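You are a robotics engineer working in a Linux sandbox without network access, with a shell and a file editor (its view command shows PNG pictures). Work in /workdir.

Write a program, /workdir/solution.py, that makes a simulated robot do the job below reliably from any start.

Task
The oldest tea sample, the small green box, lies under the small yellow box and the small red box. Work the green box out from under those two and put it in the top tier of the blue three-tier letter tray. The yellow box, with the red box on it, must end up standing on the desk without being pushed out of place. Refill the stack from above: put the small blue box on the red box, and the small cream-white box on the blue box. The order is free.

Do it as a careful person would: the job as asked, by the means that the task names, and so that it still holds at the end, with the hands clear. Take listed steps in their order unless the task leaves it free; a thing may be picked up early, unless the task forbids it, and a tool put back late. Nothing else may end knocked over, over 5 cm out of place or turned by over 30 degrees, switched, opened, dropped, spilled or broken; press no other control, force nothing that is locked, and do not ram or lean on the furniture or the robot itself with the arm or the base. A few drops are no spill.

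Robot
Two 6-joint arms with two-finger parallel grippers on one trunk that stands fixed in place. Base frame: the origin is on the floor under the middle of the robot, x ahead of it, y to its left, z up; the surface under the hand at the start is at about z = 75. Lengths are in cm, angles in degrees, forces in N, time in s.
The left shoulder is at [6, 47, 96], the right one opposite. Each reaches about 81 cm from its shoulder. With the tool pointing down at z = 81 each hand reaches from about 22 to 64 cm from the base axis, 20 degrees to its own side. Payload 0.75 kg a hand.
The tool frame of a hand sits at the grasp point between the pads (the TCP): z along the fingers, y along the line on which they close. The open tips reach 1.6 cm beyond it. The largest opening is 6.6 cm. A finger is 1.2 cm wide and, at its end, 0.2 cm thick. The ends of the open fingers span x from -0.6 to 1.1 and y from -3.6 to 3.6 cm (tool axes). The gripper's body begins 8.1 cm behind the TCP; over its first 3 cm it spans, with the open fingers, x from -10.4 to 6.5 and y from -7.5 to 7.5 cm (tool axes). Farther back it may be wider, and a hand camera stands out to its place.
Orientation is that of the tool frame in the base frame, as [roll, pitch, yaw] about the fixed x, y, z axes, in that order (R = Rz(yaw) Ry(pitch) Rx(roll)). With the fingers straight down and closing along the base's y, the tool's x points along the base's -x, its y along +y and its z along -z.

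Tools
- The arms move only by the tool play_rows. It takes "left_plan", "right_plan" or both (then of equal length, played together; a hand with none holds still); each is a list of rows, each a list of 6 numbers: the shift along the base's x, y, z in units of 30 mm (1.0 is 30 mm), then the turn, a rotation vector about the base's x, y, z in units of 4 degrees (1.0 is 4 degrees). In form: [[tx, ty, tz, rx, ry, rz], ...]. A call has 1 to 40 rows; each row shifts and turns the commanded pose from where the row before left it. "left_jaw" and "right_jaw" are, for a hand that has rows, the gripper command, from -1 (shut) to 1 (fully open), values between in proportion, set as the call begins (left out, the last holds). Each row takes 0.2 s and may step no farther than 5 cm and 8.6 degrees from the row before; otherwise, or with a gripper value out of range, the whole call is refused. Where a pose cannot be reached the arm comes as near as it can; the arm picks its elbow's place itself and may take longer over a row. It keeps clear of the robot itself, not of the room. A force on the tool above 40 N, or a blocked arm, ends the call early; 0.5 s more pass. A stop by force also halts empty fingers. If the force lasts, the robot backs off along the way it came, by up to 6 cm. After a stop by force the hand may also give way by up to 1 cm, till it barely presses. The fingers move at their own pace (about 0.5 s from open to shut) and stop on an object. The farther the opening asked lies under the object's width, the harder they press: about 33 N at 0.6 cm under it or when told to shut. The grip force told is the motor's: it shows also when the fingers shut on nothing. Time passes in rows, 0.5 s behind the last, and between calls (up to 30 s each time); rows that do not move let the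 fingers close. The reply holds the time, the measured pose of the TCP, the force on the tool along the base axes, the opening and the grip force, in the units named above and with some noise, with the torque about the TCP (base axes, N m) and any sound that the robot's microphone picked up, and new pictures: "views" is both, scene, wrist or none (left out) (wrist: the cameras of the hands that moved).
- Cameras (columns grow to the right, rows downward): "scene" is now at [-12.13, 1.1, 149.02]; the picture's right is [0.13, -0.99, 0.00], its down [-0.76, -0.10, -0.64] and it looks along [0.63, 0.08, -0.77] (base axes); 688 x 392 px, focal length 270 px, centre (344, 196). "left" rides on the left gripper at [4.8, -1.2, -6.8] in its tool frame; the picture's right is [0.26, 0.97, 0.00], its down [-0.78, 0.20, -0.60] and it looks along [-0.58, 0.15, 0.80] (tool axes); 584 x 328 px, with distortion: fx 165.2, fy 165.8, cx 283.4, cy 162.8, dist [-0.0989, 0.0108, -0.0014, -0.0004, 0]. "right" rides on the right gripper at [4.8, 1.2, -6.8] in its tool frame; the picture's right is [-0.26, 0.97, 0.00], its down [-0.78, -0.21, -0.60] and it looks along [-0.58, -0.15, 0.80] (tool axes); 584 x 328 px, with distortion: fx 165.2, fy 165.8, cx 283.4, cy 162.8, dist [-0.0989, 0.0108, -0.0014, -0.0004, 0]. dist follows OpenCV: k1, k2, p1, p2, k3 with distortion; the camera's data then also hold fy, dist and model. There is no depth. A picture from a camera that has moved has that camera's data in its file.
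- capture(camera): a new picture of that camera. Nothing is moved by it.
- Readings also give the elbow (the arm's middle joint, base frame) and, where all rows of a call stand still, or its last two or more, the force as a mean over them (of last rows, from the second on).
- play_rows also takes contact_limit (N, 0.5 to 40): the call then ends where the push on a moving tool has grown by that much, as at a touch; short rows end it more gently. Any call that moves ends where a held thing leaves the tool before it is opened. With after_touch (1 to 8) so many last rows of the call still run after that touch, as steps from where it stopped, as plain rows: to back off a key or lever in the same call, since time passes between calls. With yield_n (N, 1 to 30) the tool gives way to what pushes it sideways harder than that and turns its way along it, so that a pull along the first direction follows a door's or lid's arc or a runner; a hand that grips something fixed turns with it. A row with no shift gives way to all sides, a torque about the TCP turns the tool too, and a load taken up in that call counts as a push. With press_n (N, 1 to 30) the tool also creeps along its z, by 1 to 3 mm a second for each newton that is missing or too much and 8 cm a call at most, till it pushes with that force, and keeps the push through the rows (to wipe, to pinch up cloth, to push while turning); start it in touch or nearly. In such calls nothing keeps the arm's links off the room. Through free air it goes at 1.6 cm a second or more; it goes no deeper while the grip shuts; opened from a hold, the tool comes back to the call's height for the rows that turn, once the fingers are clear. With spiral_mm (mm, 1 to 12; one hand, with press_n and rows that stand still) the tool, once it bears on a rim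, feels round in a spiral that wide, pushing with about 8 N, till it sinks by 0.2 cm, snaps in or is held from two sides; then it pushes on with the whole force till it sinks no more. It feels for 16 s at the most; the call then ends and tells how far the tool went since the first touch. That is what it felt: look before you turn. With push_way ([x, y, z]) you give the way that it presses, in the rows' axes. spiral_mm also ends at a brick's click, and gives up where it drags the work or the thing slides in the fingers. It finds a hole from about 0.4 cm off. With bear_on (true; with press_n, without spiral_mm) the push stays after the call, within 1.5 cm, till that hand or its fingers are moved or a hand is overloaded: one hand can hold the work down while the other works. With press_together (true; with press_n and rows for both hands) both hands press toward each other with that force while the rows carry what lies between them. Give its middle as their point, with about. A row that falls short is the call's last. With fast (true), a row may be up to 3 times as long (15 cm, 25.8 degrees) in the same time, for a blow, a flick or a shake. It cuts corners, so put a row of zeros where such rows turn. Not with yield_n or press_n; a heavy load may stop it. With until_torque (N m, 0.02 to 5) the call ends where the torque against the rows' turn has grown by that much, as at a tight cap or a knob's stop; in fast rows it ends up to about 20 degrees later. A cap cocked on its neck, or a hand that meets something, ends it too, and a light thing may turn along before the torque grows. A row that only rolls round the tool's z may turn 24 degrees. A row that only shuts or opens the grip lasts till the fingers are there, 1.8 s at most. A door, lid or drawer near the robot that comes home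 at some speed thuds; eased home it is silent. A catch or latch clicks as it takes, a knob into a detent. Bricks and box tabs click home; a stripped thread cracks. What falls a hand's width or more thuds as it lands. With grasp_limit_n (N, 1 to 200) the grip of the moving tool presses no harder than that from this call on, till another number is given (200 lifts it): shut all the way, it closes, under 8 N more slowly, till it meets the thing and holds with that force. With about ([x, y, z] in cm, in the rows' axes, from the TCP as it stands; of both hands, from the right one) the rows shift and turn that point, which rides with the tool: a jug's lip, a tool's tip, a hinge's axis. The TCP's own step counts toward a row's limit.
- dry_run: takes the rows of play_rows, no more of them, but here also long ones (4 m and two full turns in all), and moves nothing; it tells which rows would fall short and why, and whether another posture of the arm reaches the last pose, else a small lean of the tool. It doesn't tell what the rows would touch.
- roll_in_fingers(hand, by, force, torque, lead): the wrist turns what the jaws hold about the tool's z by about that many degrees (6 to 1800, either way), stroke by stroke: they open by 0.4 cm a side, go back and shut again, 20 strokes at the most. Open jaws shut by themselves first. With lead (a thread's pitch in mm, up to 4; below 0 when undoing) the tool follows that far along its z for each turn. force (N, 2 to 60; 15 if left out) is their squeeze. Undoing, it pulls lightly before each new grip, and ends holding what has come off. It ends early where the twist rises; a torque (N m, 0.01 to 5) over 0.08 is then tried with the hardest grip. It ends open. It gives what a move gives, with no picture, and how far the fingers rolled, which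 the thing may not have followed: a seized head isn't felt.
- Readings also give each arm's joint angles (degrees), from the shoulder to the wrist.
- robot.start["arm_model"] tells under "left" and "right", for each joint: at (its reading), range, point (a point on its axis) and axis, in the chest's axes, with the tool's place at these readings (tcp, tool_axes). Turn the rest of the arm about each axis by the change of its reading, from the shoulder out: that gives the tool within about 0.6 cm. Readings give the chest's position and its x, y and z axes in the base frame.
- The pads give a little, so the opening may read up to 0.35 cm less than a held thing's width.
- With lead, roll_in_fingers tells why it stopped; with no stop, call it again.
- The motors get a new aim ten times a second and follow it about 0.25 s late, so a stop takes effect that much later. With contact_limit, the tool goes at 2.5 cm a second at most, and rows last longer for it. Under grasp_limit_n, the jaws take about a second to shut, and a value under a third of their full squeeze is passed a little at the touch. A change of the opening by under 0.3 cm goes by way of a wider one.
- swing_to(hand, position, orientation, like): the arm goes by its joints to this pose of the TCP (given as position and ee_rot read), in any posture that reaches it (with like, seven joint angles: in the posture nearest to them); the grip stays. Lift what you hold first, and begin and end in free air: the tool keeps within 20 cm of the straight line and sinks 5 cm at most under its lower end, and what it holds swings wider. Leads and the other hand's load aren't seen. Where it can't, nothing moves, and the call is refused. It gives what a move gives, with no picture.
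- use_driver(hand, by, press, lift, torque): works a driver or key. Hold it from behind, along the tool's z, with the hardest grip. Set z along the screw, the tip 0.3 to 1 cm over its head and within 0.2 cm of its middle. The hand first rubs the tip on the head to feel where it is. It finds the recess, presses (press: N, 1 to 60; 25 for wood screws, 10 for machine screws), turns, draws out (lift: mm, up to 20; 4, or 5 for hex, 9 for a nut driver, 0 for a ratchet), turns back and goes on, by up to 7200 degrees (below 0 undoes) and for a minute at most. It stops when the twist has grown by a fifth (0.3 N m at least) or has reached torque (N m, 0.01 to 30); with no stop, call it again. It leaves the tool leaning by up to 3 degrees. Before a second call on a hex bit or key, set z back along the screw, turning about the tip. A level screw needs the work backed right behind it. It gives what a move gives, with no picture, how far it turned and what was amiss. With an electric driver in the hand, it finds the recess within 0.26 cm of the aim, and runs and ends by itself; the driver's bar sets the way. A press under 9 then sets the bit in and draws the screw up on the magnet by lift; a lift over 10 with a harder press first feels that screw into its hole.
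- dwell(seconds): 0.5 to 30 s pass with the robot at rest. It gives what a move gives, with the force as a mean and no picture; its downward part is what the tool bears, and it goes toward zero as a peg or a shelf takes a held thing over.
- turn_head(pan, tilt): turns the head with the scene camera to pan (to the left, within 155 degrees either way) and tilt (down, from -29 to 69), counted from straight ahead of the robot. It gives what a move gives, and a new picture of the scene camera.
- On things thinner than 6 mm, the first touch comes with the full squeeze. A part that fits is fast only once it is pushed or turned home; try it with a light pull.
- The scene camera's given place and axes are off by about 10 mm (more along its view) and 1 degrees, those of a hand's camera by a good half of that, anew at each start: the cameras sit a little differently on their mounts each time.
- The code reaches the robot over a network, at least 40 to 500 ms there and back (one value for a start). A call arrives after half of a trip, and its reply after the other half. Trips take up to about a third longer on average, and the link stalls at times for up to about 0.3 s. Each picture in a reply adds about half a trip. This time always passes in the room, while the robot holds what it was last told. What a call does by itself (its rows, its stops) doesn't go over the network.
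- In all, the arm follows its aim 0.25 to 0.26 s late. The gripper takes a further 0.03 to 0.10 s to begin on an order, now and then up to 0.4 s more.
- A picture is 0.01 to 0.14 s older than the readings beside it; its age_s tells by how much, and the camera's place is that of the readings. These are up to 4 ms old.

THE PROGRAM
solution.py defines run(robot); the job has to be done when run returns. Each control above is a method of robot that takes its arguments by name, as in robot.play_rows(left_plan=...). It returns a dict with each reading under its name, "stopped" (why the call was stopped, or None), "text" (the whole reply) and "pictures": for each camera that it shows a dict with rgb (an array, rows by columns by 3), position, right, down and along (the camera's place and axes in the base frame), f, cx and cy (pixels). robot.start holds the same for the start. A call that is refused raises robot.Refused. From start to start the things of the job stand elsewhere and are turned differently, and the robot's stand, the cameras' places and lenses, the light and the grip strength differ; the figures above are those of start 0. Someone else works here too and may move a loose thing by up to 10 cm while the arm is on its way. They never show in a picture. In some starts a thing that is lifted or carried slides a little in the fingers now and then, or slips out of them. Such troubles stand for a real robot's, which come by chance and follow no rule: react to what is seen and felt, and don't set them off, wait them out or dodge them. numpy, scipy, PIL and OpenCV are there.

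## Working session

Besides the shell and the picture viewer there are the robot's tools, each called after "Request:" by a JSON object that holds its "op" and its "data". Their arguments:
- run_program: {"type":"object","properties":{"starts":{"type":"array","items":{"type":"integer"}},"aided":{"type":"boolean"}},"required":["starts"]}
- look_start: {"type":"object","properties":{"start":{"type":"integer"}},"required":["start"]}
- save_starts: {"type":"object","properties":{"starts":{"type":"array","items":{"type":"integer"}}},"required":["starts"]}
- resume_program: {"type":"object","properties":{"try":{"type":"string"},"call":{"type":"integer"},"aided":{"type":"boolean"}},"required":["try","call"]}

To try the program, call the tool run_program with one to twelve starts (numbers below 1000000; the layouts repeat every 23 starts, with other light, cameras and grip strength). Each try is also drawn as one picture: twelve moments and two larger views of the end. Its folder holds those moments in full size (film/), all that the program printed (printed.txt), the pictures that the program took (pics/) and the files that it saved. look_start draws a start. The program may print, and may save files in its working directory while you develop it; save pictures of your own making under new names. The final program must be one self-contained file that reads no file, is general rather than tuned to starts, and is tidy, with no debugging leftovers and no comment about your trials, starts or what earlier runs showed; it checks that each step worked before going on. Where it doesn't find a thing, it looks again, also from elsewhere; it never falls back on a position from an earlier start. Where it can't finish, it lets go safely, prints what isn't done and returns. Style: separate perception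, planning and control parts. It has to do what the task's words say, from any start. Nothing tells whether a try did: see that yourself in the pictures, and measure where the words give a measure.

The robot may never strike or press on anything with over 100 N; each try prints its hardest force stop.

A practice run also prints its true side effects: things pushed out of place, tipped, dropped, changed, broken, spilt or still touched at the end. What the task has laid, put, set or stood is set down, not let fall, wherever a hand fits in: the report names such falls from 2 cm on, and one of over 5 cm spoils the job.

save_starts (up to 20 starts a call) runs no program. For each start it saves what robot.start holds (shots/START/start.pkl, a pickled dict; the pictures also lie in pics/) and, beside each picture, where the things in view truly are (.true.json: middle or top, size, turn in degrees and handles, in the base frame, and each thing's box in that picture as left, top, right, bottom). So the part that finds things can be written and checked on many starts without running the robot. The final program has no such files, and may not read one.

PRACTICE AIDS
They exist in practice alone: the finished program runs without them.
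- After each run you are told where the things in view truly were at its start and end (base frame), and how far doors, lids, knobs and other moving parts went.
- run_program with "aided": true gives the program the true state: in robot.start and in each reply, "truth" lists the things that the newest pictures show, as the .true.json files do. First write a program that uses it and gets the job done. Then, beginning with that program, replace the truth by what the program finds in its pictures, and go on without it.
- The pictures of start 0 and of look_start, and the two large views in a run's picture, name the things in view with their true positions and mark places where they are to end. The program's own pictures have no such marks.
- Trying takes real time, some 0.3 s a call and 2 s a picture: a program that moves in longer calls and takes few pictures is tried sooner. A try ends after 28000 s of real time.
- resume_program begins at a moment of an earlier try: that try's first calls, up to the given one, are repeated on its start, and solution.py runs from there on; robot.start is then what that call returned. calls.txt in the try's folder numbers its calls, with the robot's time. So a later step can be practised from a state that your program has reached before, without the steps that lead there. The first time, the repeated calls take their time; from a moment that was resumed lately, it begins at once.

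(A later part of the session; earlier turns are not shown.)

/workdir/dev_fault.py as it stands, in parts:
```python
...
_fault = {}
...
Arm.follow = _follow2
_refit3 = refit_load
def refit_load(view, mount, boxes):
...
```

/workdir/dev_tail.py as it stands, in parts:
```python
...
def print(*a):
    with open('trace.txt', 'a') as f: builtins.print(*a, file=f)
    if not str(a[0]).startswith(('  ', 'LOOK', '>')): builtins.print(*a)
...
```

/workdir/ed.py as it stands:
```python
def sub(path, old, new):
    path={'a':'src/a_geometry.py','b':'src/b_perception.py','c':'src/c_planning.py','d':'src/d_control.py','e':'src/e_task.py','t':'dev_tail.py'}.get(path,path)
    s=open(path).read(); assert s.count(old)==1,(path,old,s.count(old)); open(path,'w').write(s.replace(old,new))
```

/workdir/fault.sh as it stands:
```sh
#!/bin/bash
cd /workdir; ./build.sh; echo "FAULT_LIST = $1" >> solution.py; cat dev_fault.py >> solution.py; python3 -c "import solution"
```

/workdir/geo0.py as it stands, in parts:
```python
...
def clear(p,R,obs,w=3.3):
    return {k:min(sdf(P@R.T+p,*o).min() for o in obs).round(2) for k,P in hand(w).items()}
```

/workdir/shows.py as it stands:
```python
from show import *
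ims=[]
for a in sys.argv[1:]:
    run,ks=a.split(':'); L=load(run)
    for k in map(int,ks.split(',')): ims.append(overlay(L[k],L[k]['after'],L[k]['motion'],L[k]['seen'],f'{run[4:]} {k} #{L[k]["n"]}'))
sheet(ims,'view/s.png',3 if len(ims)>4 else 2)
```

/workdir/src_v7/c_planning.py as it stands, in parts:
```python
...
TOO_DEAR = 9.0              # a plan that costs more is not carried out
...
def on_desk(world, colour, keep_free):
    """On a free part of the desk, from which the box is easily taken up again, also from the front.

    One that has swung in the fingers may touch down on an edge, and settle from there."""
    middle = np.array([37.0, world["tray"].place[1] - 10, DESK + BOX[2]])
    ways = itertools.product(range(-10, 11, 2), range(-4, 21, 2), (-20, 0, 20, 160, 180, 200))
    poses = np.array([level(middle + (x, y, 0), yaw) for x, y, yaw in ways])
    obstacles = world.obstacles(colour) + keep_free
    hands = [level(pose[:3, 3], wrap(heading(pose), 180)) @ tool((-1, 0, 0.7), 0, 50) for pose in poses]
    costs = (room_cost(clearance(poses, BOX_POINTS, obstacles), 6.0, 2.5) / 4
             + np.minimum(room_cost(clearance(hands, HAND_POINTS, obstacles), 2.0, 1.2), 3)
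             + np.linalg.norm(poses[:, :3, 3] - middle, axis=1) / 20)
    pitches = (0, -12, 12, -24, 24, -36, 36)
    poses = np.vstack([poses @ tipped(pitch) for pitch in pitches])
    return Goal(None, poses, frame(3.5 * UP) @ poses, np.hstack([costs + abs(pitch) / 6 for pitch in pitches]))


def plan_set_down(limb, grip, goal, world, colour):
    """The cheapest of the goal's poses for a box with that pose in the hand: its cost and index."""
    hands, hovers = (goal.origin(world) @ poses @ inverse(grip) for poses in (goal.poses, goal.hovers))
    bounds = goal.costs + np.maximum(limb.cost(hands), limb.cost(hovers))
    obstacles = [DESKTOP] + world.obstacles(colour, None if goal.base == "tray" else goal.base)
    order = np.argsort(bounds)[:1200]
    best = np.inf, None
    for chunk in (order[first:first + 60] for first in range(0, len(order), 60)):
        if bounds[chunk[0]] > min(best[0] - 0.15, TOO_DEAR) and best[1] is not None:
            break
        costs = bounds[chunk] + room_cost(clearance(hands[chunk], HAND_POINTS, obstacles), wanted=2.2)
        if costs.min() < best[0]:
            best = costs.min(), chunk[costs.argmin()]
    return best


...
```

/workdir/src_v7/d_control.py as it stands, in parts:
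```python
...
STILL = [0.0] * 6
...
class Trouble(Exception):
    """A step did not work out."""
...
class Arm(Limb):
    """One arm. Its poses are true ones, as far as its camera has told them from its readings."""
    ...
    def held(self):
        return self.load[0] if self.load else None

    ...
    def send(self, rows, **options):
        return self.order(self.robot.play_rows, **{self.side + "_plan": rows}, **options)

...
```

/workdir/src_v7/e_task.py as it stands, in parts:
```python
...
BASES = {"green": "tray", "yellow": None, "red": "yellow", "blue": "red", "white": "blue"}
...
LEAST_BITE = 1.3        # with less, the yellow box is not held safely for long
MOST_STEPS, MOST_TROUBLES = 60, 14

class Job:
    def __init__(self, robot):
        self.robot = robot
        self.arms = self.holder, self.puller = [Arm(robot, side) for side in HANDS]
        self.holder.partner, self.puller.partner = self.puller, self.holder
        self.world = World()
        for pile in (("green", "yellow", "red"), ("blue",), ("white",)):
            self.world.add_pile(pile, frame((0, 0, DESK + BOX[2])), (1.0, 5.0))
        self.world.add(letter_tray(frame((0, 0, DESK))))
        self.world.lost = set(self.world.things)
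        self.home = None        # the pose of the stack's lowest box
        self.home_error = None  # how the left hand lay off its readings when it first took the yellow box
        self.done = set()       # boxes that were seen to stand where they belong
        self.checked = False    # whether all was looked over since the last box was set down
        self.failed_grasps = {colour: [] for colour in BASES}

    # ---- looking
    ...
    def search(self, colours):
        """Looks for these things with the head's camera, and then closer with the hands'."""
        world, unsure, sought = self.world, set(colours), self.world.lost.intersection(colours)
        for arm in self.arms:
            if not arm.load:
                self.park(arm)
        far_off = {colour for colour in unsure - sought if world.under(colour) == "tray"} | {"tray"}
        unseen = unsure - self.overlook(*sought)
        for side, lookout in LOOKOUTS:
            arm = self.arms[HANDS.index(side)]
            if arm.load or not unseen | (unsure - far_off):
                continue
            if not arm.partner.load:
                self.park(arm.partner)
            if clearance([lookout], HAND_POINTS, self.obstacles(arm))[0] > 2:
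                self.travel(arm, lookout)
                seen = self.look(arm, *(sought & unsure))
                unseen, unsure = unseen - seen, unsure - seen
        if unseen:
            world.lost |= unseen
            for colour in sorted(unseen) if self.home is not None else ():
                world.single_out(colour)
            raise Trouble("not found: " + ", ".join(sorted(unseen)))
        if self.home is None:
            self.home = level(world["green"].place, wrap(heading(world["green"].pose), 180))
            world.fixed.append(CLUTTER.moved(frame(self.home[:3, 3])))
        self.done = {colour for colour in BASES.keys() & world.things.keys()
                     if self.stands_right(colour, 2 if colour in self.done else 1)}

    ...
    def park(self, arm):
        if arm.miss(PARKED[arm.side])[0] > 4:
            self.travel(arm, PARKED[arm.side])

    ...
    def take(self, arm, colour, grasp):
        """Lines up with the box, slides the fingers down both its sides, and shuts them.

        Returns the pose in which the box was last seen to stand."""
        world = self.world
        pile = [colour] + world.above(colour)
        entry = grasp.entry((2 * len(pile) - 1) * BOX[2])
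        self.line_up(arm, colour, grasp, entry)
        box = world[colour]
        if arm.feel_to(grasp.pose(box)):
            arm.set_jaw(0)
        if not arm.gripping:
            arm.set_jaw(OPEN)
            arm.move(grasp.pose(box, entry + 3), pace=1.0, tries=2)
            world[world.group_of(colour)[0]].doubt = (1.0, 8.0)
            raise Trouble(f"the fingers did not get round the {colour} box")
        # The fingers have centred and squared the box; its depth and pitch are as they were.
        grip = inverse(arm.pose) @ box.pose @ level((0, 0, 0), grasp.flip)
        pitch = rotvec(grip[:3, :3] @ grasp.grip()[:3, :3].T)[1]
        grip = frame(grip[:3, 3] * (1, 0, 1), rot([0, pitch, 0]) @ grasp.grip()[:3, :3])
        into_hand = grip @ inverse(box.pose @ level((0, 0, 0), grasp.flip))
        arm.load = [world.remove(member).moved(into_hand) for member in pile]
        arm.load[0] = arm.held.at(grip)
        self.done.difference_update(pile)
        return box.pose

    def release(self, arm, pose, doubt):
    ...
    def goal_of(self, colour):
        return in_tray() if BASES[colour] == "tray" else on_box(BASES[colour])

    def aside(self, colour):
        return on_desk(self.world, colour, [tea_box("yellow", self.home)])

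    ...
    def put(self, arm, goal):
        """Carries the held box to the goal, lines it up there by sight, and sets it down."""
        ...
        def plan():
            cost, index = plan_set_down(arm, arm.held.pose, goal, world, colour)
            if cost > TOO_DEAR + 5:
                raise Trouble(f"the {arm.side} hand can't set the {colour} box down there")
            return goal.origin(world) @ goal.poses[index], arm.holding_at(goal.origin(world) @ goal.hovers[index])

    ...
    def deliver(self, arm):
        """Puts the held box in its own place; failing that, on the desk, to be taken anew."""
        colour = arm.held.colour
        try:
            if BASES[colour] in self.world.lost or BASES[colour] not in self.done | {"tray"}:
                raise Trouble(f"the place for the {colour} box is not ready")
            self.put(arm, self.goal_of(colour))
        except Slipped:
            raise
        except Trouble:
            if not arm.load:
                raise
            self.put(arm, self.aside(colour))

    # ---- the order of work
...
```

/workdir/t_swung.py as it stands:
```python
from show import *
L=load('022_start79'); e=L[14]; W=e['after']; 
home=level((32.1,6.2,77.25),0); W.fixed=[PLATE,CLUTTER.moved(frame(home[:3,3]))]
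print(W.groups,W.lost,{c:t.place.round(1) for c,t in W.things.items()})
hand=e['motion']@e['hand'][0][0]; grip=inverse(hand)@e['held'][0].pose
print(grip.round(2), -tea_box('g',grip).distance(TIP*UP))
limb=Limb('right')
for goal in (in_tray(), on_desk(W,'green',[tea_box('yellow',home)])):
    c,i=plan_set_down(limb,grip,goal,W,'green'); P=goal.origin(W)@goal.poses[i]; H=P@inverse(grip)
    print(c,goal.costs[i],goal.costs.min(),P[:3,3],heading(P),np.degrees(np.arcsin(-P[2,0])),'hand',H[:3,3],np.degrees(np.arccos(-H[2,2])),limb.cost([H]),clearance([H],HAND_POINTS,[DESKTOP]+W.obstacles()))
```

```bash
cd /workdir && cat > /tmp/e1.py <<'EOF'
from ed import sub
sub('c','''    pitches = (0, -12, 12, -24, 24, -36, 36)
''','''    pitches = range(-48, 49, 12)
''')
sub('c','''def plan_set_down(limb, grip, goal, world, colour):
    """The cheapest of the goal's poses for a box with that pose in the hand: its cost and index."""
''','''def plan_set_down(limb, grip, goal, world, colour, limit=TOO_DEAR, most=1200):
    """The cheapest of the goal's poses for a box with that pose in the hand: its cost and index.

    At most so many poses are tried, and none that is sure to cost more than the limit."""
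''')
sub('c','''    order = np.argsort(bounds)[:1200]
''','''    order = np.argsort(bounds)[:most]
''')
sub('c','min(best[0] - 0.15, TOO_DEAR) and','min(best[0] - 0.15, limit) and')
sub('e','''            cost, index = plan_set_down(arm, arm.held.pose, goal, world, colour)
            if cost > TOO_DEAR + 5:
''','''            cost, index = plan_set_down(arm, arm.held.pose, goal, world, colour, np.inf, 6000)
            if cost - goal.costs[index] > TOO_DEAR + 4:
''')
sub('e','''        if not arm.partner.load:
            self.park(arm.partner)
        for nearest in''','''        self.set_downs += 1
        if not arm.partner.load:
            self.park(arm.partner)
        for nearest in''')
sub('e','''        self.done.difference_update(pile)
''','''        self.done.difference_update(pile)
        self.set_downs = 0
''')
sub('e','''        self.failed_grasps = {colour: [] for colour in BASES}
''','''        self.set_downs = 0      # how often it was tried to put down the box that was taken last
        self.failed_grasps = {colour: [] for colour in BASES}
''')
sub('e','''        """Puts the held box in its own place; failing that, on the desk, to be taken anew."""
        colour = arm.held.colour
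        try:
            if BASES[colour] in self.world.lost or BASES[colour] not in self.done | {"tray"}:
                raise Trouble(f"the place for the {colour} box is not ready")
            self.put(arm, self.goal_of(colour))
        except Slipped:
            raise
        except Trouble:
            if not arm.load:
                raise
            self.put(arm, self.aside(colour))
''','''        """Puts the held box in its own place; if that has failed twice, on the desk, to be taken anew."""
        colour = arm.held.colour
        ready = BASES[colour] in (self.done | {"tray"}) - self.world.lost
        self.put(arm, self.goal_of(colour) if ready and self.set_downs < 2 else self.aside(colour))
''')
sub('e','MOST_STEPS, MOST_TROUBLES = 60, 14','MOST_STEPS, MOST_TROUBLES = 70, 20')
sub('dev_fault.py','''_refit3 = refit_load''','''_follow3 = Arm.follow
def _follow4(self, aims, **options):
    import inspect as _i
    if self.load and _fault and 'swing' + self.held.colour == _fault['colour'] and _fault['phase'] in [f.function for f in _i.stack(0)] and len(aims) > _fault['least']:
        if _fault['skip'] > 0: _fault['skip'] -= 1
        else:
            _fault.clear(); print('FAULT swing')
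            self.robot.play_rows(**{self.side + '_plan': [STILL] * 10, self.side + '_jaw': -1}, grasp_limit_n=1)
            self.robot.play_rows(**{self.side + '_plan': [STILL] * 6, self.side + '_jaw': -1}, grasp_limit_n=15)
            self.send([STILL] * 2)
    return _follow3(self, aims, **options)
Arm.follow = _follow4
_refit3 = refit_load''')
EOF
python3 /tmp/e1.py 2>&1 || (cp /tmp/e1.py e1.py; python3 e1.py; rm e1.py); ./fault.sh "[('swinggreen','pull',12,0)]"; sed -i 's/plan_set_down(limb,grip,goal,W,.green.)/plan_set_down(limb,grip,goal,W,"green",np.inf,6000)/' t_swung.py; time python3 t_swung.py
```

```text
[['tray'], ['blue'], ['white'], ['yellow', 'red']] set() {'tray': array([65.1,  2.6, 75. ]), 'blue': array([40.7, -8.6, 77.2]), 'white': array([23.5, -5.5, 77.2]), 'yellow': array([36.2,  6. , 77.2]), 'red': array([36.2,  6. , 81.8])}
[[ 0.03 -0.   -1.    1.95]
 [ 0.01  1.   -0.   -0.01]
 [ 1.   -0.01  0.03  3.57]
 [ 0.    0.    0.    1.  ]] 0.3698473279929364
4.957106688238466 1.44 0.0 [68.71 -1.25 99.98] 10.542797500612345 11.999999999999995 hand [ 65.58  -1.79 102.52] 79.89120879950094 [1.26] [0.7]
15.467156709666812 15.467156709666812 8.481443482163236 [ 32.92 -12.08  79.02] -19.999999999999996 35.999999999999986 hand [ 31.18 -11.39  82.64] 55.89226680086428 [0.] [2.56]
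real	0m2.667s
user	0m2.701s
sys	0m0.149s
```

Request:
{"op": "run_program", "data": {"starts": [79,64,67,74,71,81]}}

```text
start 79: the program ran to its end; ended at 414 s after 191 calls; force stops 0; side effects: none; picture: runs/023_start79/film.png
truly, at the start (base frame, cm): tea sample box middle [32.0, 5.8, 77.2], turned -90.0 degrees; out-tray stack upper tier top [65.0, 2.5, 97.0], turned -90.0 degrees; tea sample box middle [40.6, -8.9, 77.2], turned -169.0 degrees; tea sample box middle [32.0, 5.8, 86.2], turned -90.0 degrees; tea sample box middle [23.5, -5.8, 77.2], turned 156.0 degrees; tea sample box middle [32.0, 5.8, 81.7], turned -90.0 degrees; tied bundle of flat boxes middle [42.5, 36.0, 82.5], turned -86.0 degrees; flat gift box middle [43.4, 34.6, 77.8], turned -94.0 degrees; flat gift box middle [42.4, 35.3, 76.2], turned -90.0 degrees; flat gift box middle [43.4, 36.1, 77.0], turned -87.0 degrees; out-tray stack middle [65.0, 2.5, 88.3], turned -90.0 degrees; red ledger middle [65.0, 3.0, 87.4], turned -90.0 degrees; flat gift box middle [42.5, 35.6, 75.4], turned -90.0 degrees
truly, at the end (base frame, cm): tea sample box middle [61.4, -4.3, 99.2], turned -70.0 degrees; out-tray stack upper tier top [65.0, 2.5, 97.0], turned -90.0 degrees; tea sample box middle [32.0, 6.3, 86.2], turned -89.0 degrees; tea sample box middle [32.0, 6.0, 81.7], turned -90.0 degrees; tea sample box middle [31.9, 6.1, 90.7], turned -89.0 degrees; tied bundle of flat boxes middle [42.5, 36.0, 82.5], turned -86.0 degrees; flat gift box middle [43.4, 34.6, 77.8], turned -94.0 degrees; flat gift box middle [43.4, 36.1, 77.0], turned -87.0 degrees; flat gift box middle [42.4, 35.3, 76.2], turned -90.0 degrees; flat gift box middle [42.5, 35.6, 75.4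], turned -90.0 degrees; tea sample box middle [32.0, 5.9, 77.2], turned -90.0 degrees
the right camera does not show its fingertips clearly
FAULT swing
pair [0.11 0.01] [0.11 0.04]
the blue box is not seen where it was

start 64: the program ran to its end; ended at 1058 s after 463 calls; force stops 0; side effects: none; picture: runs/023_start64/film.png
truly, at the start (base frame, cm): tea sample box middle [32.0, 5.8, 77.2], turned -90.0 degrees; out-tray stack upper tier top [65.0, 2.5, 97.0], turned -90.0 degrees; tea sample box middle [43.9, -5.2, 77.2], turned 90.0 degrees; tea sample box middle [32.0, 5.8, 86.2], turned -90.0 degrees; tea sample box middle [23.9, -13.6, 77.2], turned -21.0 degrees; tea sample box middle [32.0, 5.8, 81.7], turned -90.0 degrees; tied bundle of flat boxes middle [42.5, 36.0, 82.5], turned -86.0 degrees; flat gift box middle [43.4, 34.6, 77.8], turned -94.0 degrees; flat gift box middle [42.4, 35.3, 76.2], turned -90.0 degrees; flat gift box middle [43.4, 36.1, 77.0], turned -87.0 degrees; flat gift box middle [42.5, 35.6, 75.4], turned -90.0 degrees
truly, at the end (base frame, cm): tea sample box middle [63.9, 9.5, 99.2], turned -141.0 degrees; out-tray stack upper tier top [65.0, 2.5, 97.0], turned -90.0 degrees; tea sample box middle [31.9, 5.4, 86.2], turned 88.0 degrees; tea sample box middle [32.1, 5.6, 81.7], turned -90.0 degrees; tea sample box middle [31.8, 5.3, 90.7], turned 90.0 degrees; tied bundle of flat boxes middle [42.5, 36.0, 82.5], turned -86.0 degrees; flat gift box middle [43.4, 34.6, 77.8], turned -94.0 degrees; flat gift box middle [43.4, 36.1, 77.0], turned -87.0 degrees; flat gift box middle [42.4, 35.3, 76.2], turned -90.0 degrees; flat gift box middle [42.5, 35.6, 75.4], turned -90.0 degrees; tea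 sample box middle [32.1, 5.6, 77.2], turned -90.0 degrees
truly, parts that move: accounts monitor screen turns from -4 (shut) to 18 (open) degrees: -0 at the start, -0 to -0 on the way, -0 at the end
FAULT swing
pair [ 0.05 -0.12] [ 0.06 -0.14]
the green box did not touch down where it should
the green box did not touch down where it should
the green box did not touch down where it should
the green box did not touch down where it should

start 67: the program ran to its end; ended at 301 s after 148 calls; force stops 0; side effects: none; picture: runs/023_start67/film.png
truly, at the start (base frame, cm): tea sample box middle [32.0, 0.8, 77.2], turned -90.0 degrees; out-tray stack upper tier top [65.0, -2.5, 97.0], turned -90.0 degrees; tea sample box middle [38.6, -18.5, 77.2], turned 29.0 degrees; tea sample box middle [32.0, 0.8, 86.2], turned -90.0 degrees; tea sample box middle [28.6, -10.5, 77.2], turned -85.0 degrees; tea sample box middle [32.0, 0.8, 81.7], turned -90.0 degrees; tied bundle of flat boxes middle [42.5, 31.0, 82.5], turned -86.0 degrees; red ledger middle [65.0, -2.0, 87.4], turned -90.0 degrees; flat gift box middle [43.4, 29.6, 77.8], turned -94.0 degrees; out-tray stack middle [65.0, -2.5, 88.3], turned -90.0 degrees; flat gift box middle [42.4, 30.3, 76.2], turned -90.0 degrees; flat gift box middle [43.4, 31.1, 77.0], turned -87.0 degrees
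truly, at the end (base frame, cm): tea sample box middle [63.4, -6.3, 99.2], turned -51.0 degrees; out-tray stack upper tier top [65.0, -2.5, 97.0], turned -90.0 degrees; tea sample box middle [31.8, 0.8, 86.2], turned -90.0 degrees; tea sample box middle [32.0, 0.8, 81.7], turned -89.0 degrees; tea sample box middle [31.8, 0.8, 90.7], turned -91.0 degrees; tied bundle of flat boxes middle [42.5, 31.0, 82.5], turned -86.0 degrees; flat gift box middle [43.4, 29.6, 77.8], turned -94.0 degrees; flat gift box middle [43.4, 31.1, 77.0], turned -87.0 degrees; flat gift box middle [42.4, 30.3, 76.2], turned -90.0 degrees; flat gift box middle [42.5, 30.6, 75.4], turned -90.0 degrees; tea sample box middle [31.9, 0.7, 77.2], turned -89.0 degrees
FAULT swing
pair [-0.06 -0.13] [-0.06 -0.16]

start 74: the program ran to its end; ended at 375 s after 169 calls; force stops 0; side effects: none; picture: runs/023_start74/film.png
truly, at the start (base frame, cm): tea sample box middle [32.0, 0.8, 77.2], turned -90.0 degrees; out-tray stack upper tier top [65.0, -2.5, 97.0], turned -90.0 degrees; tea sample box middle [47.5, -4.5, 77.2], turned 8.0 degrees; tea sample box middle [32.0, 0.8, 86.2], turned -90.0 degrees; tea sample box middle [22.6, -16.2, 77.2], turned 72.0 degrees; tea sample box middle [32.0, 0.8, 81.7], turned -90.0 degrees; tied bundle of flat boxes middle [42.5, 31.0, 82.5], turned -86.0 degrees; flat gift box middle [43.4, 29.6, 77.8], turned -94.0 degrees; flat gift box middle [42.4, 30.3, 76.2], turned -90.0 degrees; flat gift box middle [43.4, 31.1, 77.0], turned -87.0 degrees; flat gift box middle [42.5, 30.6, 75.4], turned -90.0 degrees
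truly, at the end (base frame, cm): tea sample box middle [62.1, -9.4, 99.2], turned -90.0 degrees; out-tray stack upper tier top [65.0, -2.5, 97.0], turned -90.0 degrees; tea sample box middle [31.9, 0.7, 86.2], turned 90.0 degrees; tea sample box middle [32.0, 0.6, 81.7], turned -90.0 degrees; tea sample box middle [31.9, 0.8, 90.7], turned -91.0 degrees; tied bundle of flat boxes middle [42.5, 31.0, 82.5], turned -86.0 degrees; flat gift box middle [43.4, 29.6, 77.8], turned -94.0 degrees; flat gift box middle [43.4, 31.1, 77.0], turned -87.0 degrees; flat gift box middle [42.4, 30.3, 76.2], turned -90.0 degrees; flat gift box middle [42.5, 30.6, 75.4], turned -90.0 degrees; tea sample box middle [32.0, 0.7, 77.2], turned -90.0 degrees
FAULT swing
pair [ 0.03 -0.17] [ 0.03 -0.23]

start 71: the program ran to its end; ended at 293 s after 143 calls; force stops 0; side effects: none; picture: runs/023_start71/film.png
truly, at the start (base frame, cm): tea sample box middle [32.0, 0.8, 77.2], turned -90.0 degrees; out-tray stack upper tier top [65.0, -2.5, 97.0], turned -90.0 degrees; tea sample box middle [29.0, -11.6, 77.2], turned 169.0 degrees; tea sample box middle [32.0, 0.8, 86.2], turned -90.0 degrees; tea sample box middle [31.7, -22.3, 77.3], turned -159.0 degrees; tea sample box middle [32.0, 0.8, 81.7], turned -90.0 degrees; tied bundle of flat boxes middle [42.5, 31.0, 82.5], turned -86.0 degrees; flat gift box middle [43.4, 29.6, 77.8], turned -94.0 degrees; flat gift box middle [42.4, 30.3, 76.2], turned -90.0 degrees; flat gift box middle [43.4, 31.1, 77.0], turned -87.0 degrees; flat gift box middle [42.5, 30.6, 75.4], turned -90.0 degrees; out-tray stack middle [65.0, -2.5, 88.3], turned -90.0 degrees; red ledger middle [65.0, -2.0, 87.4], turned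 -90.0 degrees
truly, at the end (base frame, cm): tea sample box middle [61.3, -9.6, 99.2], turned -81.0 degrees; out-tray stack upper tier top [65.0, -2.5, 97.0], turned -90.0 degrees; tea sample box middle [31.5, 0.9, 86.2], turned 91.0 degrees; tea sample box middle [31.8, 0.9, 81.7], turned -90.0 degrees; tea sample box middle [31.5, 1.0, 90.7], turned 91.0 degrees; tied bundle of flat boxes middle [42.5, 31.0, 82.5], turned -86.0 degrees; flat gift box middle [43.4, 29.6, 77.8], turned -94.0 degrees; flat gift box middle [43.4, 31.1, 77.0], turned -87.0 degrees; flat gift box middle [42.4, 30.3, 76.2], turned -90.0 degrees; flat gift box middle [42.5, 30.6, 75.4], turned -90.0 degrees; tea sample box middle [31.8, 0.9, 77.2], turned -90.0 degrees
FAULT swing
pair [-0.08 -0.03] [-0.07 -0.08]

start 81: the program ran to its end; ended at 341 s after 134 calls; force stops 0; side effects: none; picture: runs/023_start81/film.png
truly, at the start (base frame, cm): tea sample box middle [32.0, 0.8, 77.2], turned -90.0 degrees; out-tray stack upper tier top [65.0, -2.5, 97.0], turned -90.0 degrees; tea sample box middle [41.6, -9.3, 77.2], turned -47.0 degrees; tea sample box middle [32.0, 0.8, 86.2], turned -90.0 degrees; tea sample box middle [24.3, -15.9, 77.2], turned 163.0 degrees; tea sample box middle [32.0, 0.8, 81.7], turned -90.0 degrees; tied bundle of flat boxes middle [42.5, 31.0, 82.5], turned -86.0 degrees; flat gift box middle [43.4, 29.5, 77.8], turned -94.0 degrees; flat gift box middle [42.4, 30.3, 76.2], turned -90.0 degrees; flat gift box middle [43.4, 31.1, 77.0], turned -87.0 degrees; flat gift box middle [42.5, 30.6, 75.4], turned -90.0 degrees; red ledger middle [65.0, -2.0, 87.4], turned -90.0 degrees; out-tray stack middle [65.0, -2.5, 88.3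], turned -90.0 degrees
truly, at the end (base frame, cm): tea sample box middle [62.8, -8.9, 99.2], turned -73.0 degrees; out-tray stack upper tier top [65.0, -2.5, 97.0], turned -90.0 degrees; tea sample box middle [31.7, 0.7, 86.2], turned -92.0 degrees; tea sample box middle [31.9, 0.7, 81.7], turned -90.0 degrees; tea sample box middle [31.7, 0.7, 90.7], turned -91.0 degrees; tied bundle of flat boxes middle [42.5, 31.0, 82.5], turned -86.0 degrees; flat gift box middle [43.4, 29.5, 77.8], turned -94.0 degrees; flat gift box middle [43.4, 31.1, 77.0], turned -87.0 degrees; flat gift box middle [42.4, 30.3, 76.2], turned -90.0 degrees; flat gift box middle [42.5, 30.6, 75.4], turned -90.0 degrees; tea sample box middle [31.9, 0.8, 77.2], turned -90.0 degrees
FAULT swing
pair [-0.07  0.01] [-0.07  0.01]
```

```bash
cd /workdir && grep -h "held green" runs/023_*/trace.txt | awk -F'[][]' '{split($2,a," "); if (a[5]>5||a[5]<-5) print}'; grep -n "" runs/023_start64/trace.txt | sed -n '72,150p' | cut -c1-190
```

```text
   held green [ 0.96 -0.06  0.32  0.56 22.32 -0.66]
   held green [ 0.51 -0.    0.58  0.11 12.53 -0.27]
   held green [-0.33  0.03 -0.3  -0.05 -7.71  0.01]
72:  #59 t126 l n4 to (32.24 5.58 85.65 az-0.2 t-9.7) miss [-0.03 -0.01 -0.23] [-0.1 -0.1 -0.1] F[ 1. -1. -9.] w6.60  
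73:  #60 t128 l n4 to (31.91 5.57 88.92 az-0.3 t-9.6) miss [ 0.01 -0.02 -0.33] [0.5 0.4 0.1] F[ 1. -1. -9.] w6.60  
74:> inspect left yellow
75:  #61 t131 l n5 to (28.90 -0.44 88.59 az-0.2 t-9.9) miss [-0.1   0.24 -0.22] [ 0.9 -0.   0.1] F[ 1. -1.  5.] w6.60  
76:LOOK 12 #62 [-0.12 -0.16  0.13 -0.12  0.23  0.13] tray[s0.93 n48 65.3 2.3 0] blue[s0.83 n13 44.0 -5.4 0] white[s1.00 n28 24.0 -13.9 69] cpu 1.0
77:  #63 t136 l n8 to (31.94 11.55 88.59 az-0.2 t-9.9) miss [-0.2   0.13  0.36] [-0.4  0.1 -0.1] F[0. 0. 5.] w6.60  
78:LOOK 13 #64 [ 0.28  0.3  -0.06 -0.06  0.1  -0.05] tray[s0.98 n37 65.0 2.4 0] white[s1.00 n10 23.9 -13.9 69] yellow[s0.93 n24 32.3 5.7 -0] cpu 0.5
79:   singly ('yellow', array([32.28,  5.67]), 0) ('red', array([32.28,  5.65]), 0)
80:> deliver right
81:> put right 
82:  #65 t143 l n11 to (32.00 31.00 107.00 az-0.0 t0.0) miss [ 0.46 -0.53  0.6 ] [-0.8 -0.2 -0.2] F[12. -8.  4.] w6.60  
83:  #66 t148 r n15 to (44.62 -7.18 110.67 az30.0 t50.0) miss [-0.08  0.56  0.28] [0.  1.2 0.2] F[-1. -0. -8.] w5.83  
84:   held green [ 0.96 -0.06  0.32  0.56 22.32 -0.66]
85:LOOK 14 #67 [ 0.06 -0.08  0.86  1.7  -1.8  -0.47] tray[s0.95 n75 65.0 2.5 -0] cpu 0.2
86:  #68 t156 r n9 to (64.39 -8.52 110.60 az50.0 t72.3) miss [ 0.43 -0.11 -0.7 ] [0.4 0.9 0.2] F[-22.  -9.  -4.] w5.83  
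87:   held green [ 0.28 -0.01  0.07 -0.17  4.97  0.53]
88:LOOK 15 #69 [ 0.3  -0.55 -0.07  0.05 -2.42 -2.73] tray[s0.96 n46 64.6 3.1 1] cpu 0.2
89:  #70 t163 r n5 to (62.66 -0.38 107.62 az51.6 t77.3) miss [-0.17 -0.13  0.01] [-0.2 -0.2  0.1] F[-21. -12.  -0.] w5.83  
90:   held green [ 0.05  0.01  0.   -0.21  0.99  0.03]
91:LOOK 16 #71 [ 0.04 -0.28 -0.06  0.25  0.44  0.45] tray[s0.98 n39 64.6 3.3 1] cpu 0.2
92:  #72 t170 r n8 to (64.71 -2.77 107.62 az20.9 t78.3) miss [ 0.09 -0.15  0.93] [-0.7 -1.4 -0.1] F[-16. -18.   0.] w5.83  
93:  #73 t172 r n1 to (64.71 -2.77 107.62 az20.9 t78.3) miss [-0.06 -0.06  0.5 ] [ 0.4 -0.2 -0.3] F[4. 4. 2.] w5.83  
94:   held green [ 0.03  0.01 -0.02 -0.28 -0.1  -0.01]
95:LOOK 17 #74 [ 0.    0.46 -0.37  0.63  1.32  2.55] tray[s0.97 n36 64.6 3.0 -0] cpu 0.2
96:  #75 t177 r n2 to (63.83 -0.51 107.65 az29.3 t78.2) miss [-0.06 -0.13 -0.81] [-0.7  0.7 -0. ] F[-8. -9.  2.] w5.83  
97:  #76 t178 r n1 to (63.83 -0.51 107.65 az29.3 t78.2) miss [-0.01  0.07  0.37] [ 0.3 -0.5  0. ] F[-14. -18.   1.] w5.83  
98:   held green [ 0.01  0.   -0.01 -0.2   0.11 -0.04]
99:LOOK 18 #77 [-0.24  0.05  0.14  0.11 -0.43  0.01] tray[s1.00 n37 64.8 3.0 -0] cpu 0.2
100:> lower right 
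101:  #78 t183 r n3 to (63.90 -0.32 106.45 az29.3 t76.2) miss [-0.26  0.19  1.55] [ 1.2 -1.2  0.2] F[-18. -20.  -1.] w5.83  
102:  #79 t185 r n3 to (63.90 -0.32 106.45 az29.3 t76.2) miss [-0.15 -0.    1.04] [ 0.7 -0.5  0.1] F[2. 3. 3.] w5.83  
103:  #80 t186 r n2 to (63.58 -0.37 108.19 az29.4 t79.1) miss [ 0.3  -0.02 -0.55] [-0.6  0.6 -0.1] F[18. 22. -3.] w5.83  
104:  #81 t188 r n1 to (63.58 -0.37 108.19 az29.4 t79.1) miss [ 0.17 -0.21 -1.34] [-0.8  0.6 -0.5] F[17. 19. -5.] w5.83  
105:> TROUBLE lower the green box did not touch down where it should
106:the green box did not touch down where it should
107:> deliver right
108:> put right 
109:  #82 t193 r n12 to (44.66 -7.54 116.17 az9.2 t78.3) miss [-0.06  0.28 -0.4 ] [-0.9  0.5 -0.1] F[2. 3. 6.] w5.83  
110:   held green None
111:LOOK 19 #83 [0. 0. 0. 0. 0. 0.]  cpu 0.0
112:  #84 t199 r n5 to (43.70 -1.62 116.17 az9.2 t78.3) miss [ 0.17 -0.02 -0.51] [-0.3 -0.1  0.2] F[ -7. -19.  -7.] w5.83  
113:   held green None
114:LOOK 20 #85 [0. 0. 0. 0. 0. 0.]  cpu 0.0
115:  #86 t205 r n8 to (36.74 -14.91 113.17 az9.2 t78.3) miss [-0.12 -0.    0.5 ] [ 0.2 -0.2  0.1] F[ 6. 13.  2.] w5.83  
116:   held green None
117:LOOK 21 #87 [-0.23 -0.09 -0.54 -1.58  2.35  0.98] tray[s0.88 n30 64.9 3.0 -0] cpu 0.2
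118:  #88 t213 r n11 to (53.00 -5.57 116.17 az19.0 t78.3) miss [-0.07  0.1  -0.74] [-0.1  0.7  0.1] F[2. 4. 6.] w5.83  
119:   held green None
120:LOOK 22 #89 [0. 0. 0. 0. 0. 0.]  cpu 0.0
121:  #90 t219 r n4 to (51.05 0.11 116.17 az19.0 t78.3) miss [ 0.2  -0.37  1.5 ] [ 0.8 -0.8 -0.4] F[ 8. 12.  6.] w5.83  
122:   held green None
123:LOOK 23 #91 [ 0.04  0.17 -0.06  0.97 -1.24 -0.06] tray[s1.00 n13 64.8 2.8 0] cpu 0.2
124:  #92 t225 r n5 to (57.67 -5.72 113.17 az9.9 t78.3) miss [-0.45  0.28 -0.15] [0.3 0.1 0.6] F[-11. -13.  -3.] w5.83  
125:  #93 t226 r n1 to (57.67 -5.72 113.17 az9.9 t78.3) miss [ 0.08 -0.02  0.15] [ 0.  -0.4 -0.2] F[-16. -18.  -6.] w5.83  
126:   held green None
127:LOOK 24 #94 [0. 0. 0. 0. 0. 0.]  cpu 0.0
128:> lower right 
129:  #95 t231 r n3 to (57.75 -5.74 111.91 az9.7 t78.6) miss [ 0.13 -0.16  0.05] [-0.1  0.1 -0.2] F[3. 5. 6.] w5.83  
130:  #96 t233 r n3 to (57.72 -5.73 110.46 az9.8 t78.5) miss [ 0.11 -0.1   0.17] [ 0.3  0.  -0.1] F[3. 4. 6.] w5.83  
131:  #97 t234 r n3 to (57.70 -5.73 109.02 az9.8 t78.4) miss [-0.03 -0.17  0.03] [ 0.2 -0.  -0.2] F[3. 3. 5.] w5.83  
132:  #98 t236 r n3 to (57.67 -5.72 107.57 az9.9 t78.3) miss [-0.06 -0.09  0.1 ] [ 0.  -0.1 -0.2] F[3. 4. 6.] w5.83  
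133:  #99 t238 r n4 to (57.67 -5.72 106.17 az9.9 t78.3) miss [0.01 0.06 0.01] [-0.  -0.1 -0.2] F[3. 4. 5.] w5.83  
134:  #100 t240 r n2 to (57.67 -5.72 105.67 az9.9 t78.3) miss [-0.14  0.21 -0.26] [-0.4  0.1  0.8] F[4. 6. 5.] w5.83  
135:  #101 t241 r n2 to (57.67 -5.72 105.17 az9.9 t78.3) miss [-0.04  0.17 -0.1 ] [ 0.3 -0.1  0.2] F[-2. -2.  3.] w5.83  
136:  #102 t244 r n9 to (57.77 -5.75 113.35 az9.7 t78.7) miss [ 0.31  0.25 -0.17] [-0.   0.2  0.1] F[-2. -2. -9.] w5.83  
137:  #103 t246 r n1 to (57.77 -5.75 113.35 az9.7 t78.7) miss [ 0.14 -0.14  0.03] [-0.3  0.2 -0.4] F[18. 20.  3.] w5.83  
138:> TROUBLE lower the green box did not touch down where it should
139:the green box did not touch down where it should
140:> deliver right
141:> put right 
142:  #104 t254 r n22 to (31.55 -5.11 87.85 az-0.6 t66.3) miss [-0.19 -0.54  0.63] [-0.5 -1.  -0.5] F[1. 5. 4.] w5.83  
143:  #105 t256 r n1 to (31.55 -5.11 87.85 az-0.6 t66.3) miss [-0.25 -0.03 -0.08] [-0.2  0.1  0.4] F[ -4. -14.   4.] w5.83  
144:   held green None
145:LOOK 25 #106 [ 0.2  -0.05 -0.26 -0.54  2.59 -1.12] tray[s0.69 n52 65.3 2.8 1] yellow[s0.85 n11 32.1 5.7 -0] cpu 0.5
146:> lower right 
147:  #107 t261 r n2 to (31.53 -5.13 86.44 az-0.9 t65.0) miss [ 0.12 -0.14 -0.07] [ 0.2  0.3 -0.2] F[1. 5. 4.] w5.83  
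148:  #108 t263 r n2 to (31.55 -5.11 85.35 az-0.6 t66.3) miss [ 0.03 -0.05 -0.31] [-0.2  0.1 -0.1] F[ 1. -1.  4.] w5.83  
149:  #109 t264 r n1 to (31.55 -5.11 85.35 az-0.6 t66.3) miss [ 0.01 -0.04 -0.06] [-0.1 -0.   0.1] F[ 4. 16. -9.] w5.83  
150:  #110 t267 r n4 to (31.55 -5.11 83.95 az-0.6 t66.3) miss [-0.09 -0.04  0.04] [-0.3  0.1 -0.1] F[ -2. -15.   6.] w5.83  
```

```bash
cd /workdir && python3 shows.py 023_start64:14,15,16,17,18,19; grep -n "" runs/023_start64/trace.txt | sed -n '150,420p' | grep -v ':  #' | cut -c1-170 | head -90; grep -n "" runs/022_start64/trace.txt | sed -n '78,94p' | cut -c1-190
```

```text
154:> TROUBLE lower the green box did not touch down where it should
155:the green box did not touch down where it should
156:> deliver right
157:> put right 
160:   held green None
161:LOOK 26 #116 [-0.13  0.23 -0.06  0.14 -0.02 -1.37] tray[s0.75 n46 65.2 2.4 1] yellow[s0.79 n10 32.1 5.8 2] cpu 0.8
162:> lower right 
170:> TROUBLE lower the green box did not touch down where it should
171:the green box did not touch down where it should
172:> deliver right
173:> put right 
176:   held green [-1.06  0.05  0.15 -0.07  3.94 -0.73]
177:LOOK 27 #127 [ 0.73  0.3   0.78  2.61  0.72 -0.04] white[s0.85 n11 23.8 -14.3 69] yellow[s1.00 n33 32.0 5.8 2] cpu 0.5
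179:   held green [ 0.04  0.04 -0.02 -0.52  0.29  0.32]
180:LOOK 28 #129 [-0.08 -0.1   0.02  0.34  0.09 -0.4 ] white[s0.72 n12 23.9 -14.1 68] yellow[s0.84 n25 31.9 5.8 2] cpu 0.5
183:   held green [-0.    0.02  0.01 -0.33  0.22  0.  ]
184:LOOK 29 #132 [ 0.14  0.02 -0.28  1.24  0.19  1.5 ] yellow[s0.91 n31 32.0 5.8 2] cpu 0.6
185:> lower right 
193:> transfer blue 
195:> take right blue Grasp(flip=0, tilt=20, back=np.float64(0.273616114660535), up=0.7, lean=10.0)
197:LOOK 30 #144 [-0.28 -0.21  0.35  4.18  1.   -1.68] tray[s0.99 n76 65.3 2.5 0] blue[s1.00 n50 44.1 -5.4 1] cpu 0.3
199:LOOK 31 #146 [-0.1   0.03 -0.08 -0.13  0.13 -0.18] tray[s0.95 n60 65.4 2.5 2] blue[s1.00 n50 44.1 -5.4 1] cpu 0.3
203:LOOK 32 #150 [ 0.02  0.01 -0.01  0.09 -0.11  0.16] tray[s1.00 n40 65.3 2.5 0] blue[s1.00 n50 44.2 -5.4 1] cpu 0.3
209:> put right 
211:   held blue [ 0.01 -0.04  0.62 -0.5   1.74 -0.34]
212:LOOK 33 #157 [-0.4  -0.07  0.31 -0.03  0.71  0.82] tray[s1.00 n52 65.1 2.7 1] white[s1.00 n23 23.8 -14.2 69] yellow[s0.85 n15 32.4 5.7 0] green[s1.00 n11 26.4 -3.6 15
215:   held blue [ 0.01  0.    0.   -0.4   0.34  0.25]
216:LOOK 34 #160 [ 0.    0.06 -0.25 -0.16 -0.51 -0.06] tray[s1.00 n30 65.2 2.7 2] white[s0.95 n14 24.0 -13.9 70] yellow[s0.67 n15 32.0 5.4 -1] green[s0.93 n25 26.5 -3.6 1
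217:> lower right 
223:> inspect right blue
225:LOOK 35 #168 [ 0.04 -0.08 -0.08 -0.15  0.08 -0.04] tray[s1.00 n97 65.1 2.7 1] white[s0.97 n29 24.0 -14.0 69] yellow[s0.71 n16 32.1 5.4 -0] green[s1.00 n23 26.6 -3.5 1
226:   singly ('blue', array([31.86,  5.35]), -1)
227:> transfer white 
230:> take left white Grasp(flip=180, tilt=30, back=np.float64(1.2), up=0.7, lean=15.0)
232:LOOK 36 #172 [-0.14 -0.35  0.4  -2.13 -1.58  1.9 ] white[s1.00 n43 24.1 -13.8 69] cpu 0.3
234:LOOK 37 #174 [ 0.    0.01 -0.13  0.   -0.05  0.06] white[s1.00 n49 24.1 -13.8 68] cpu 0.3
238:LOOK 38 #178 [ 0.01  0.   -0.    0.07  0.09 -0.05] white[s0.98 n48 24.1 -13.8 69] cpu 0.3
245:> put left 
247:   held white [-0.16  0.05  0.01  0.68  0.22  0.22]
248:LOOK 39 #186 [-0.39  0.1  -0.33 -2.38  1.23 -0.7 ] tray[s1.00 n67 65.1 2.7 2] yellow[s1.00 n14 32.2 5.4 0] cpu 0.3
250:   held white [-0.    0.01  0.01  0.    0.19 -0.08]
251:LOOK 40 #188 [-0.02 -0.02  0.    0.02  0.32  0.13] tray[s0.98 n55 65.2 2.6 0] yellow[s1.00 n13 32.2 5.4 1] cpu 0.4
252:> lower left 
259:> inspect left white
261:LOOK 41 #197 [-0.18 -0.03 -0.03 -0.03  0.26  0.  ] tray[s0.99 n70 65.3 2.7 0] yellow[s0.97 n64 32.2 5.4 0] green[s1.00 n9 26.6 -3.5 156] white[s1.00 n49 32.0 5.3 -0] 
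262:   singly ('white', array([31.97,  5.26]), 0)
263:> transfer green 
266:> take right green Grasp(flip=0, tilt=50, back=np.float64(1.4128355544951825), up=1.4, lean=25.0)
268:LOOK 42 #201 [ 0.87  0.    0.03  3.79 -0.4  -3.14] yellow[s0.93 n73 32.3 5.5 1] green[s0.95 n40 26.9 -3.5 157] cpu 0.4
270:LOOK 43 #203 [ 0.2   0.05 -0.06 -0.22  0.11  0.51] yellow[s0.94 n40 32.5 5.5 1] green[s0.90 n42 27.1 -3.6 157] cpu 0.5
274:LOOK 44 #207 [ 0.12 -0.   -0.02 -0.13 -0.36  0.52] yellow[s1.00 n37 32.6 5.4 2] green[s0.90 n34 27.2 -3.6 157] cpu 0.4
279:> put right 
282:   held green [-0.04 -0.01  0.11 -0.56  1.18 -0.77]
283:LOOK 45 #215 [-0.52 -0.15 -0.51  3.19  1.18  1.21] tray[s1.00 n65 65.7 3.0 0] yellow[s1.00 n19 32.6 5.4 2] cpu 0.4
285:   held green [-0.01  0.02 -0.   -0.42 -0.26 -0.26]
286:LOOK 46 #217 [-0.01 -0.07  0.09 -0.7   0.15 -0.04] tray[s1.00 n66 66.0 3.2 0] yellow[s1.00 n24 32.5 5.4 1] cpu 0.3
287:> lower right 
293:> transfer green 
295:> take right green Grasp(flip=0, tilt=40, back=np.float64(0.5142300877492314), up=1.4, lean=20.0)
297:LOOK 47 #226 [-0.08  0.02  0.33  1.48 -0.58  0.69] tray[s1.00 n107 65.7 3.1 2] yellow[s0.88 n42 32.6 5.5 1] green[s1.00 n45 37.1 -7.4 19] cpu 0.5
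299:LOOK 48 #228 [-0.04  0.03 -0.1  -0.17  0.11 -0.09] tray[s1.00 n97 65.7 3.1 1] yellow[s0.91 n27 32.7 5.5 1] green[s1.00 n50 37.1 -7.5 19] cpu 0.5
303:LOOK 49 #232 [ 0.    0.   -0.01 -0.27  0.16  0.17] tray[s1.00 n67 65.8 3.1 1] yellow[s0.96 n22 32.6 5.4 -0] green[s1.00 n50 37.1 -7.5 19] cpu 0.5
308:> put right 
311:   held green [-0.11 -0.04  0.02 -0.2   0.12 -1.11]
312:LOOK 50 #239 [ 0.08  0.17 -0.04  0.01 -0.43 -0.14] tray[s1.00 n40 65.7 3.1 0] yellow[s1.00 n21 32.6 5.4 0] cpu 0.4
313:> lower right 
319:> transfer green 
321:> take right green Grasp(flip=0, tilt=40, back=np.float64(0.5142300877492314), up=1.4, lean=20.0)
323:LOOK 51 #248 [-0.02 -0.22  0.13  0.46  0.14 -0.02] tray[s0.98 n100 65.7 3.0 1] yellow[s0.85 n42 32.7 5.5 1] green[s1.00 n47 36.9 -6.8 19] cpu 0.5
325:LOOK 52 #250 [-0.05 -0.01 -0.06 -0.1   0.13 -0.11] tray[s0.99 n98 65.7 3.0 2] yellow[s0.87 n27 32.7 5.5 1] green[s1.00 n50 36.9 -6.8 19] cpu 0.5
327:LOOK 53 #252 [-0.   -0.01 -0.02 -0.12  0.08  0.15] tray[s1.00 n60 65.7 3.1 1] yellow[s1.00 n23 32.7 5.5 0] green[s1.00 n50 36.9 -6.8 19] cpu 0.5
333:> put right 
336:   held green [-0.05 -0.03  0.01 -0.22 -0.36 -1.07]
337:LOOK 54 #260 [ 0.13  0.22 -0.05 -0.17 -0.52 -0.08] tray[s1.00 n39 65.6 3.1 0] yellow[s1.00 n21 32.6 5.4 0] cpu 0.3
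338:> lower right 
344:> transfer green 
346:> take right green Grasp(flip=0, tilt=40, back=np.float64(0.5142300877492314), up=1.4, lean=20.0)
348:LOOK 55 #269 [-0.09 -0.18  0.15  0.36  0.23 -0.03] tray[s1.00 n103 65.7 3.0 1] yellow[s0.83 n43 32.7 5.5 1] green[s1.00 n46 36.9 -6.9 19] cpu 0.5
350:LOOK 56 #271 [-0.03  0.   -0.09 -0.21  0.2  -0.05] tray[s1.00 n99 65.7 3.0 1] yellow[s0.84 n26 32.7 5.5 1] green[s0.98 n48 36.9 -6.9 19] cpu 0.5
354:LOOK 57 #275 [ 0.01  0.   -0.01 -0.22  0.08  0.14] tray[s1.00 n60 65.7 3.1 1] yellow[s0.96 n23 32.6 5.4 -0] green[s1.00 n49 37.0 -6.9 19] cpu 0.5
360:> put right 
363:   held green [ 0.27 -0.04  0.48 -0.26 -0.59 -0.34]
364:LOOK 58 #283 [ 0.06  0.17 -0.06  0.06 -0.42 -0.05] tray[s1.00 n40 65.6 3.1 0] yellow[s1.00 n21 32.6 5.3 0] cpu 0.4
365:> lower right 
371:> transfer green 
373:> take right green Grasp(flip=0, tilt=40, back=np.float64(0.5142300877492314), up=1.4, lean=20.0)
375:LOOK 59 #292 [-0.07 -0.15  0.16  0.35  0.25 -0.17] tray[s0.99 n100 65.7 3.0 1] yellow[s0.90 n44 32.7 5.5 1] green[s1.00 n46 36.9 -7.0 20] cpu 0.5
377:LOOK 60 #294 [-0.04  0.01 -0.08 -0.11 -0.   -0.02] tray[s1.00 n94 65.7 3.0 1] yellow[s0.85 n29 32.7 5.5 1] green[s1.00 n50 36.9 -7.0 20] cpu 0.5
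381:LOOK 61 #298 [-0.01 -0.04 -0.02 -0.1   0.18  0.05] tray[s1.00 n59 65.7 3.0 1] yellow[s1.00 n23 32.7 5.6 0] green[s1.00 n50 37.0 -7.0 20] cpu 0.5
387:> put right 
78:  #57 t139 r n6 to (54.40 -8.26 110.55 az29.8 t51.1) miss [-0.12 -0.26  0.48] [0.3 0.  0.2] F[13. 12.  7.] w5.81  
79:   held green [ 0.03  0.01  0.   -0.13  0.33 -0.37]
80:LOOK 13 #58 [ 0.18 -0.27 -0.97  2.21 -0.49 -0.35] tray[s1.00 n107 65.0 2.8 -2] cpu 0.3
81:  #59 t143 r n3 to (58.40 -5.35 107.56 az28.4 t51.4) miss [ 0.15 -0.32 -0.14] [ 0.3 -0.1 -0.5] F[-20. -19. -10.] w5.81  
82:   held green [ 0.06 -0.02  0.12 -0.21  1.91 -0.24]
83:LOOK 14 #60 [-0.12 -0.19  0.07 -0.28 -1.17 -0.01] tray[s0.98 n44 65.1 3.0 -2] cpu 0.3
84:> lower right 
85:  #61 t147 r n3 to (58.60 -5.53 105.97 az27.9 t50.1) miss [-0.01  0.09 -0.09] [ 0.  -0.   0.1] F[-21. -19.  -9.] w5.81  
86:  #62 t149 r n3 to (58.77 -5.21 104.42 az28.0 t47.7) miss [ 0.    0.01 -0.09] [-0.2 -0.3 -0.1] F[-21. -18.  -8.] w5.81  
87:  #63 t150 r n3 to (58.95 -4.88 102.86 az28.0 t45.3) miss [-0.15  0.14 -0.23] [-0.1  0.1  0.1] F[-26. -21. -10.] w5.81  
88:  #64 t152 r n1 to (58.95 -4.88 102.86 az28.0 t45.3) miss [-0.02  0.   -0.13] [-0.   0.3  0.2] F[-26. -21. -10.] w5.81  
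89:  #65 t154 r n4 to (58.95 -4.88 101.46 az28.0 t45.3) miss [0.15 0.02 0.1 ] [0.2 0.1 0.1] F[27. 24.  7.] w5.81  
90:  #66 t155 r n2 to (58.95 -4.88 100.96 az28.0 t45.3) miss [-0.01 -0.09  0.16] [0.2 0.1 0.2] F[28. 24.  6.] w5.81  
91:  #67 t157 r n2 to (58.95 -4.88 100.46 az28.0 t45.3) miss [ 0.17 -0.14  0.16] [ 0.3 -0.4 -0.7] F[12. 10. 10.] w5.81  
92:  #68 t160 r n7 to (58.43 -5.85 107.53 az27.9 t52.5) miss [ 0.12  0.19 -0.2 ] [-0.4  0.3  0.2] F[ 8.  6. -3.] w5.81  
93:  #69 t161 r n1 to (58.43 -5.85 107.53 az27.9 t52.5) miss [-0.05 -0.01 -0.26] [-0.5  0.1  0.1] F[26. 23.  8.] w5.81  
94:> TROUBLE lower the green box did not touch down where it should
```

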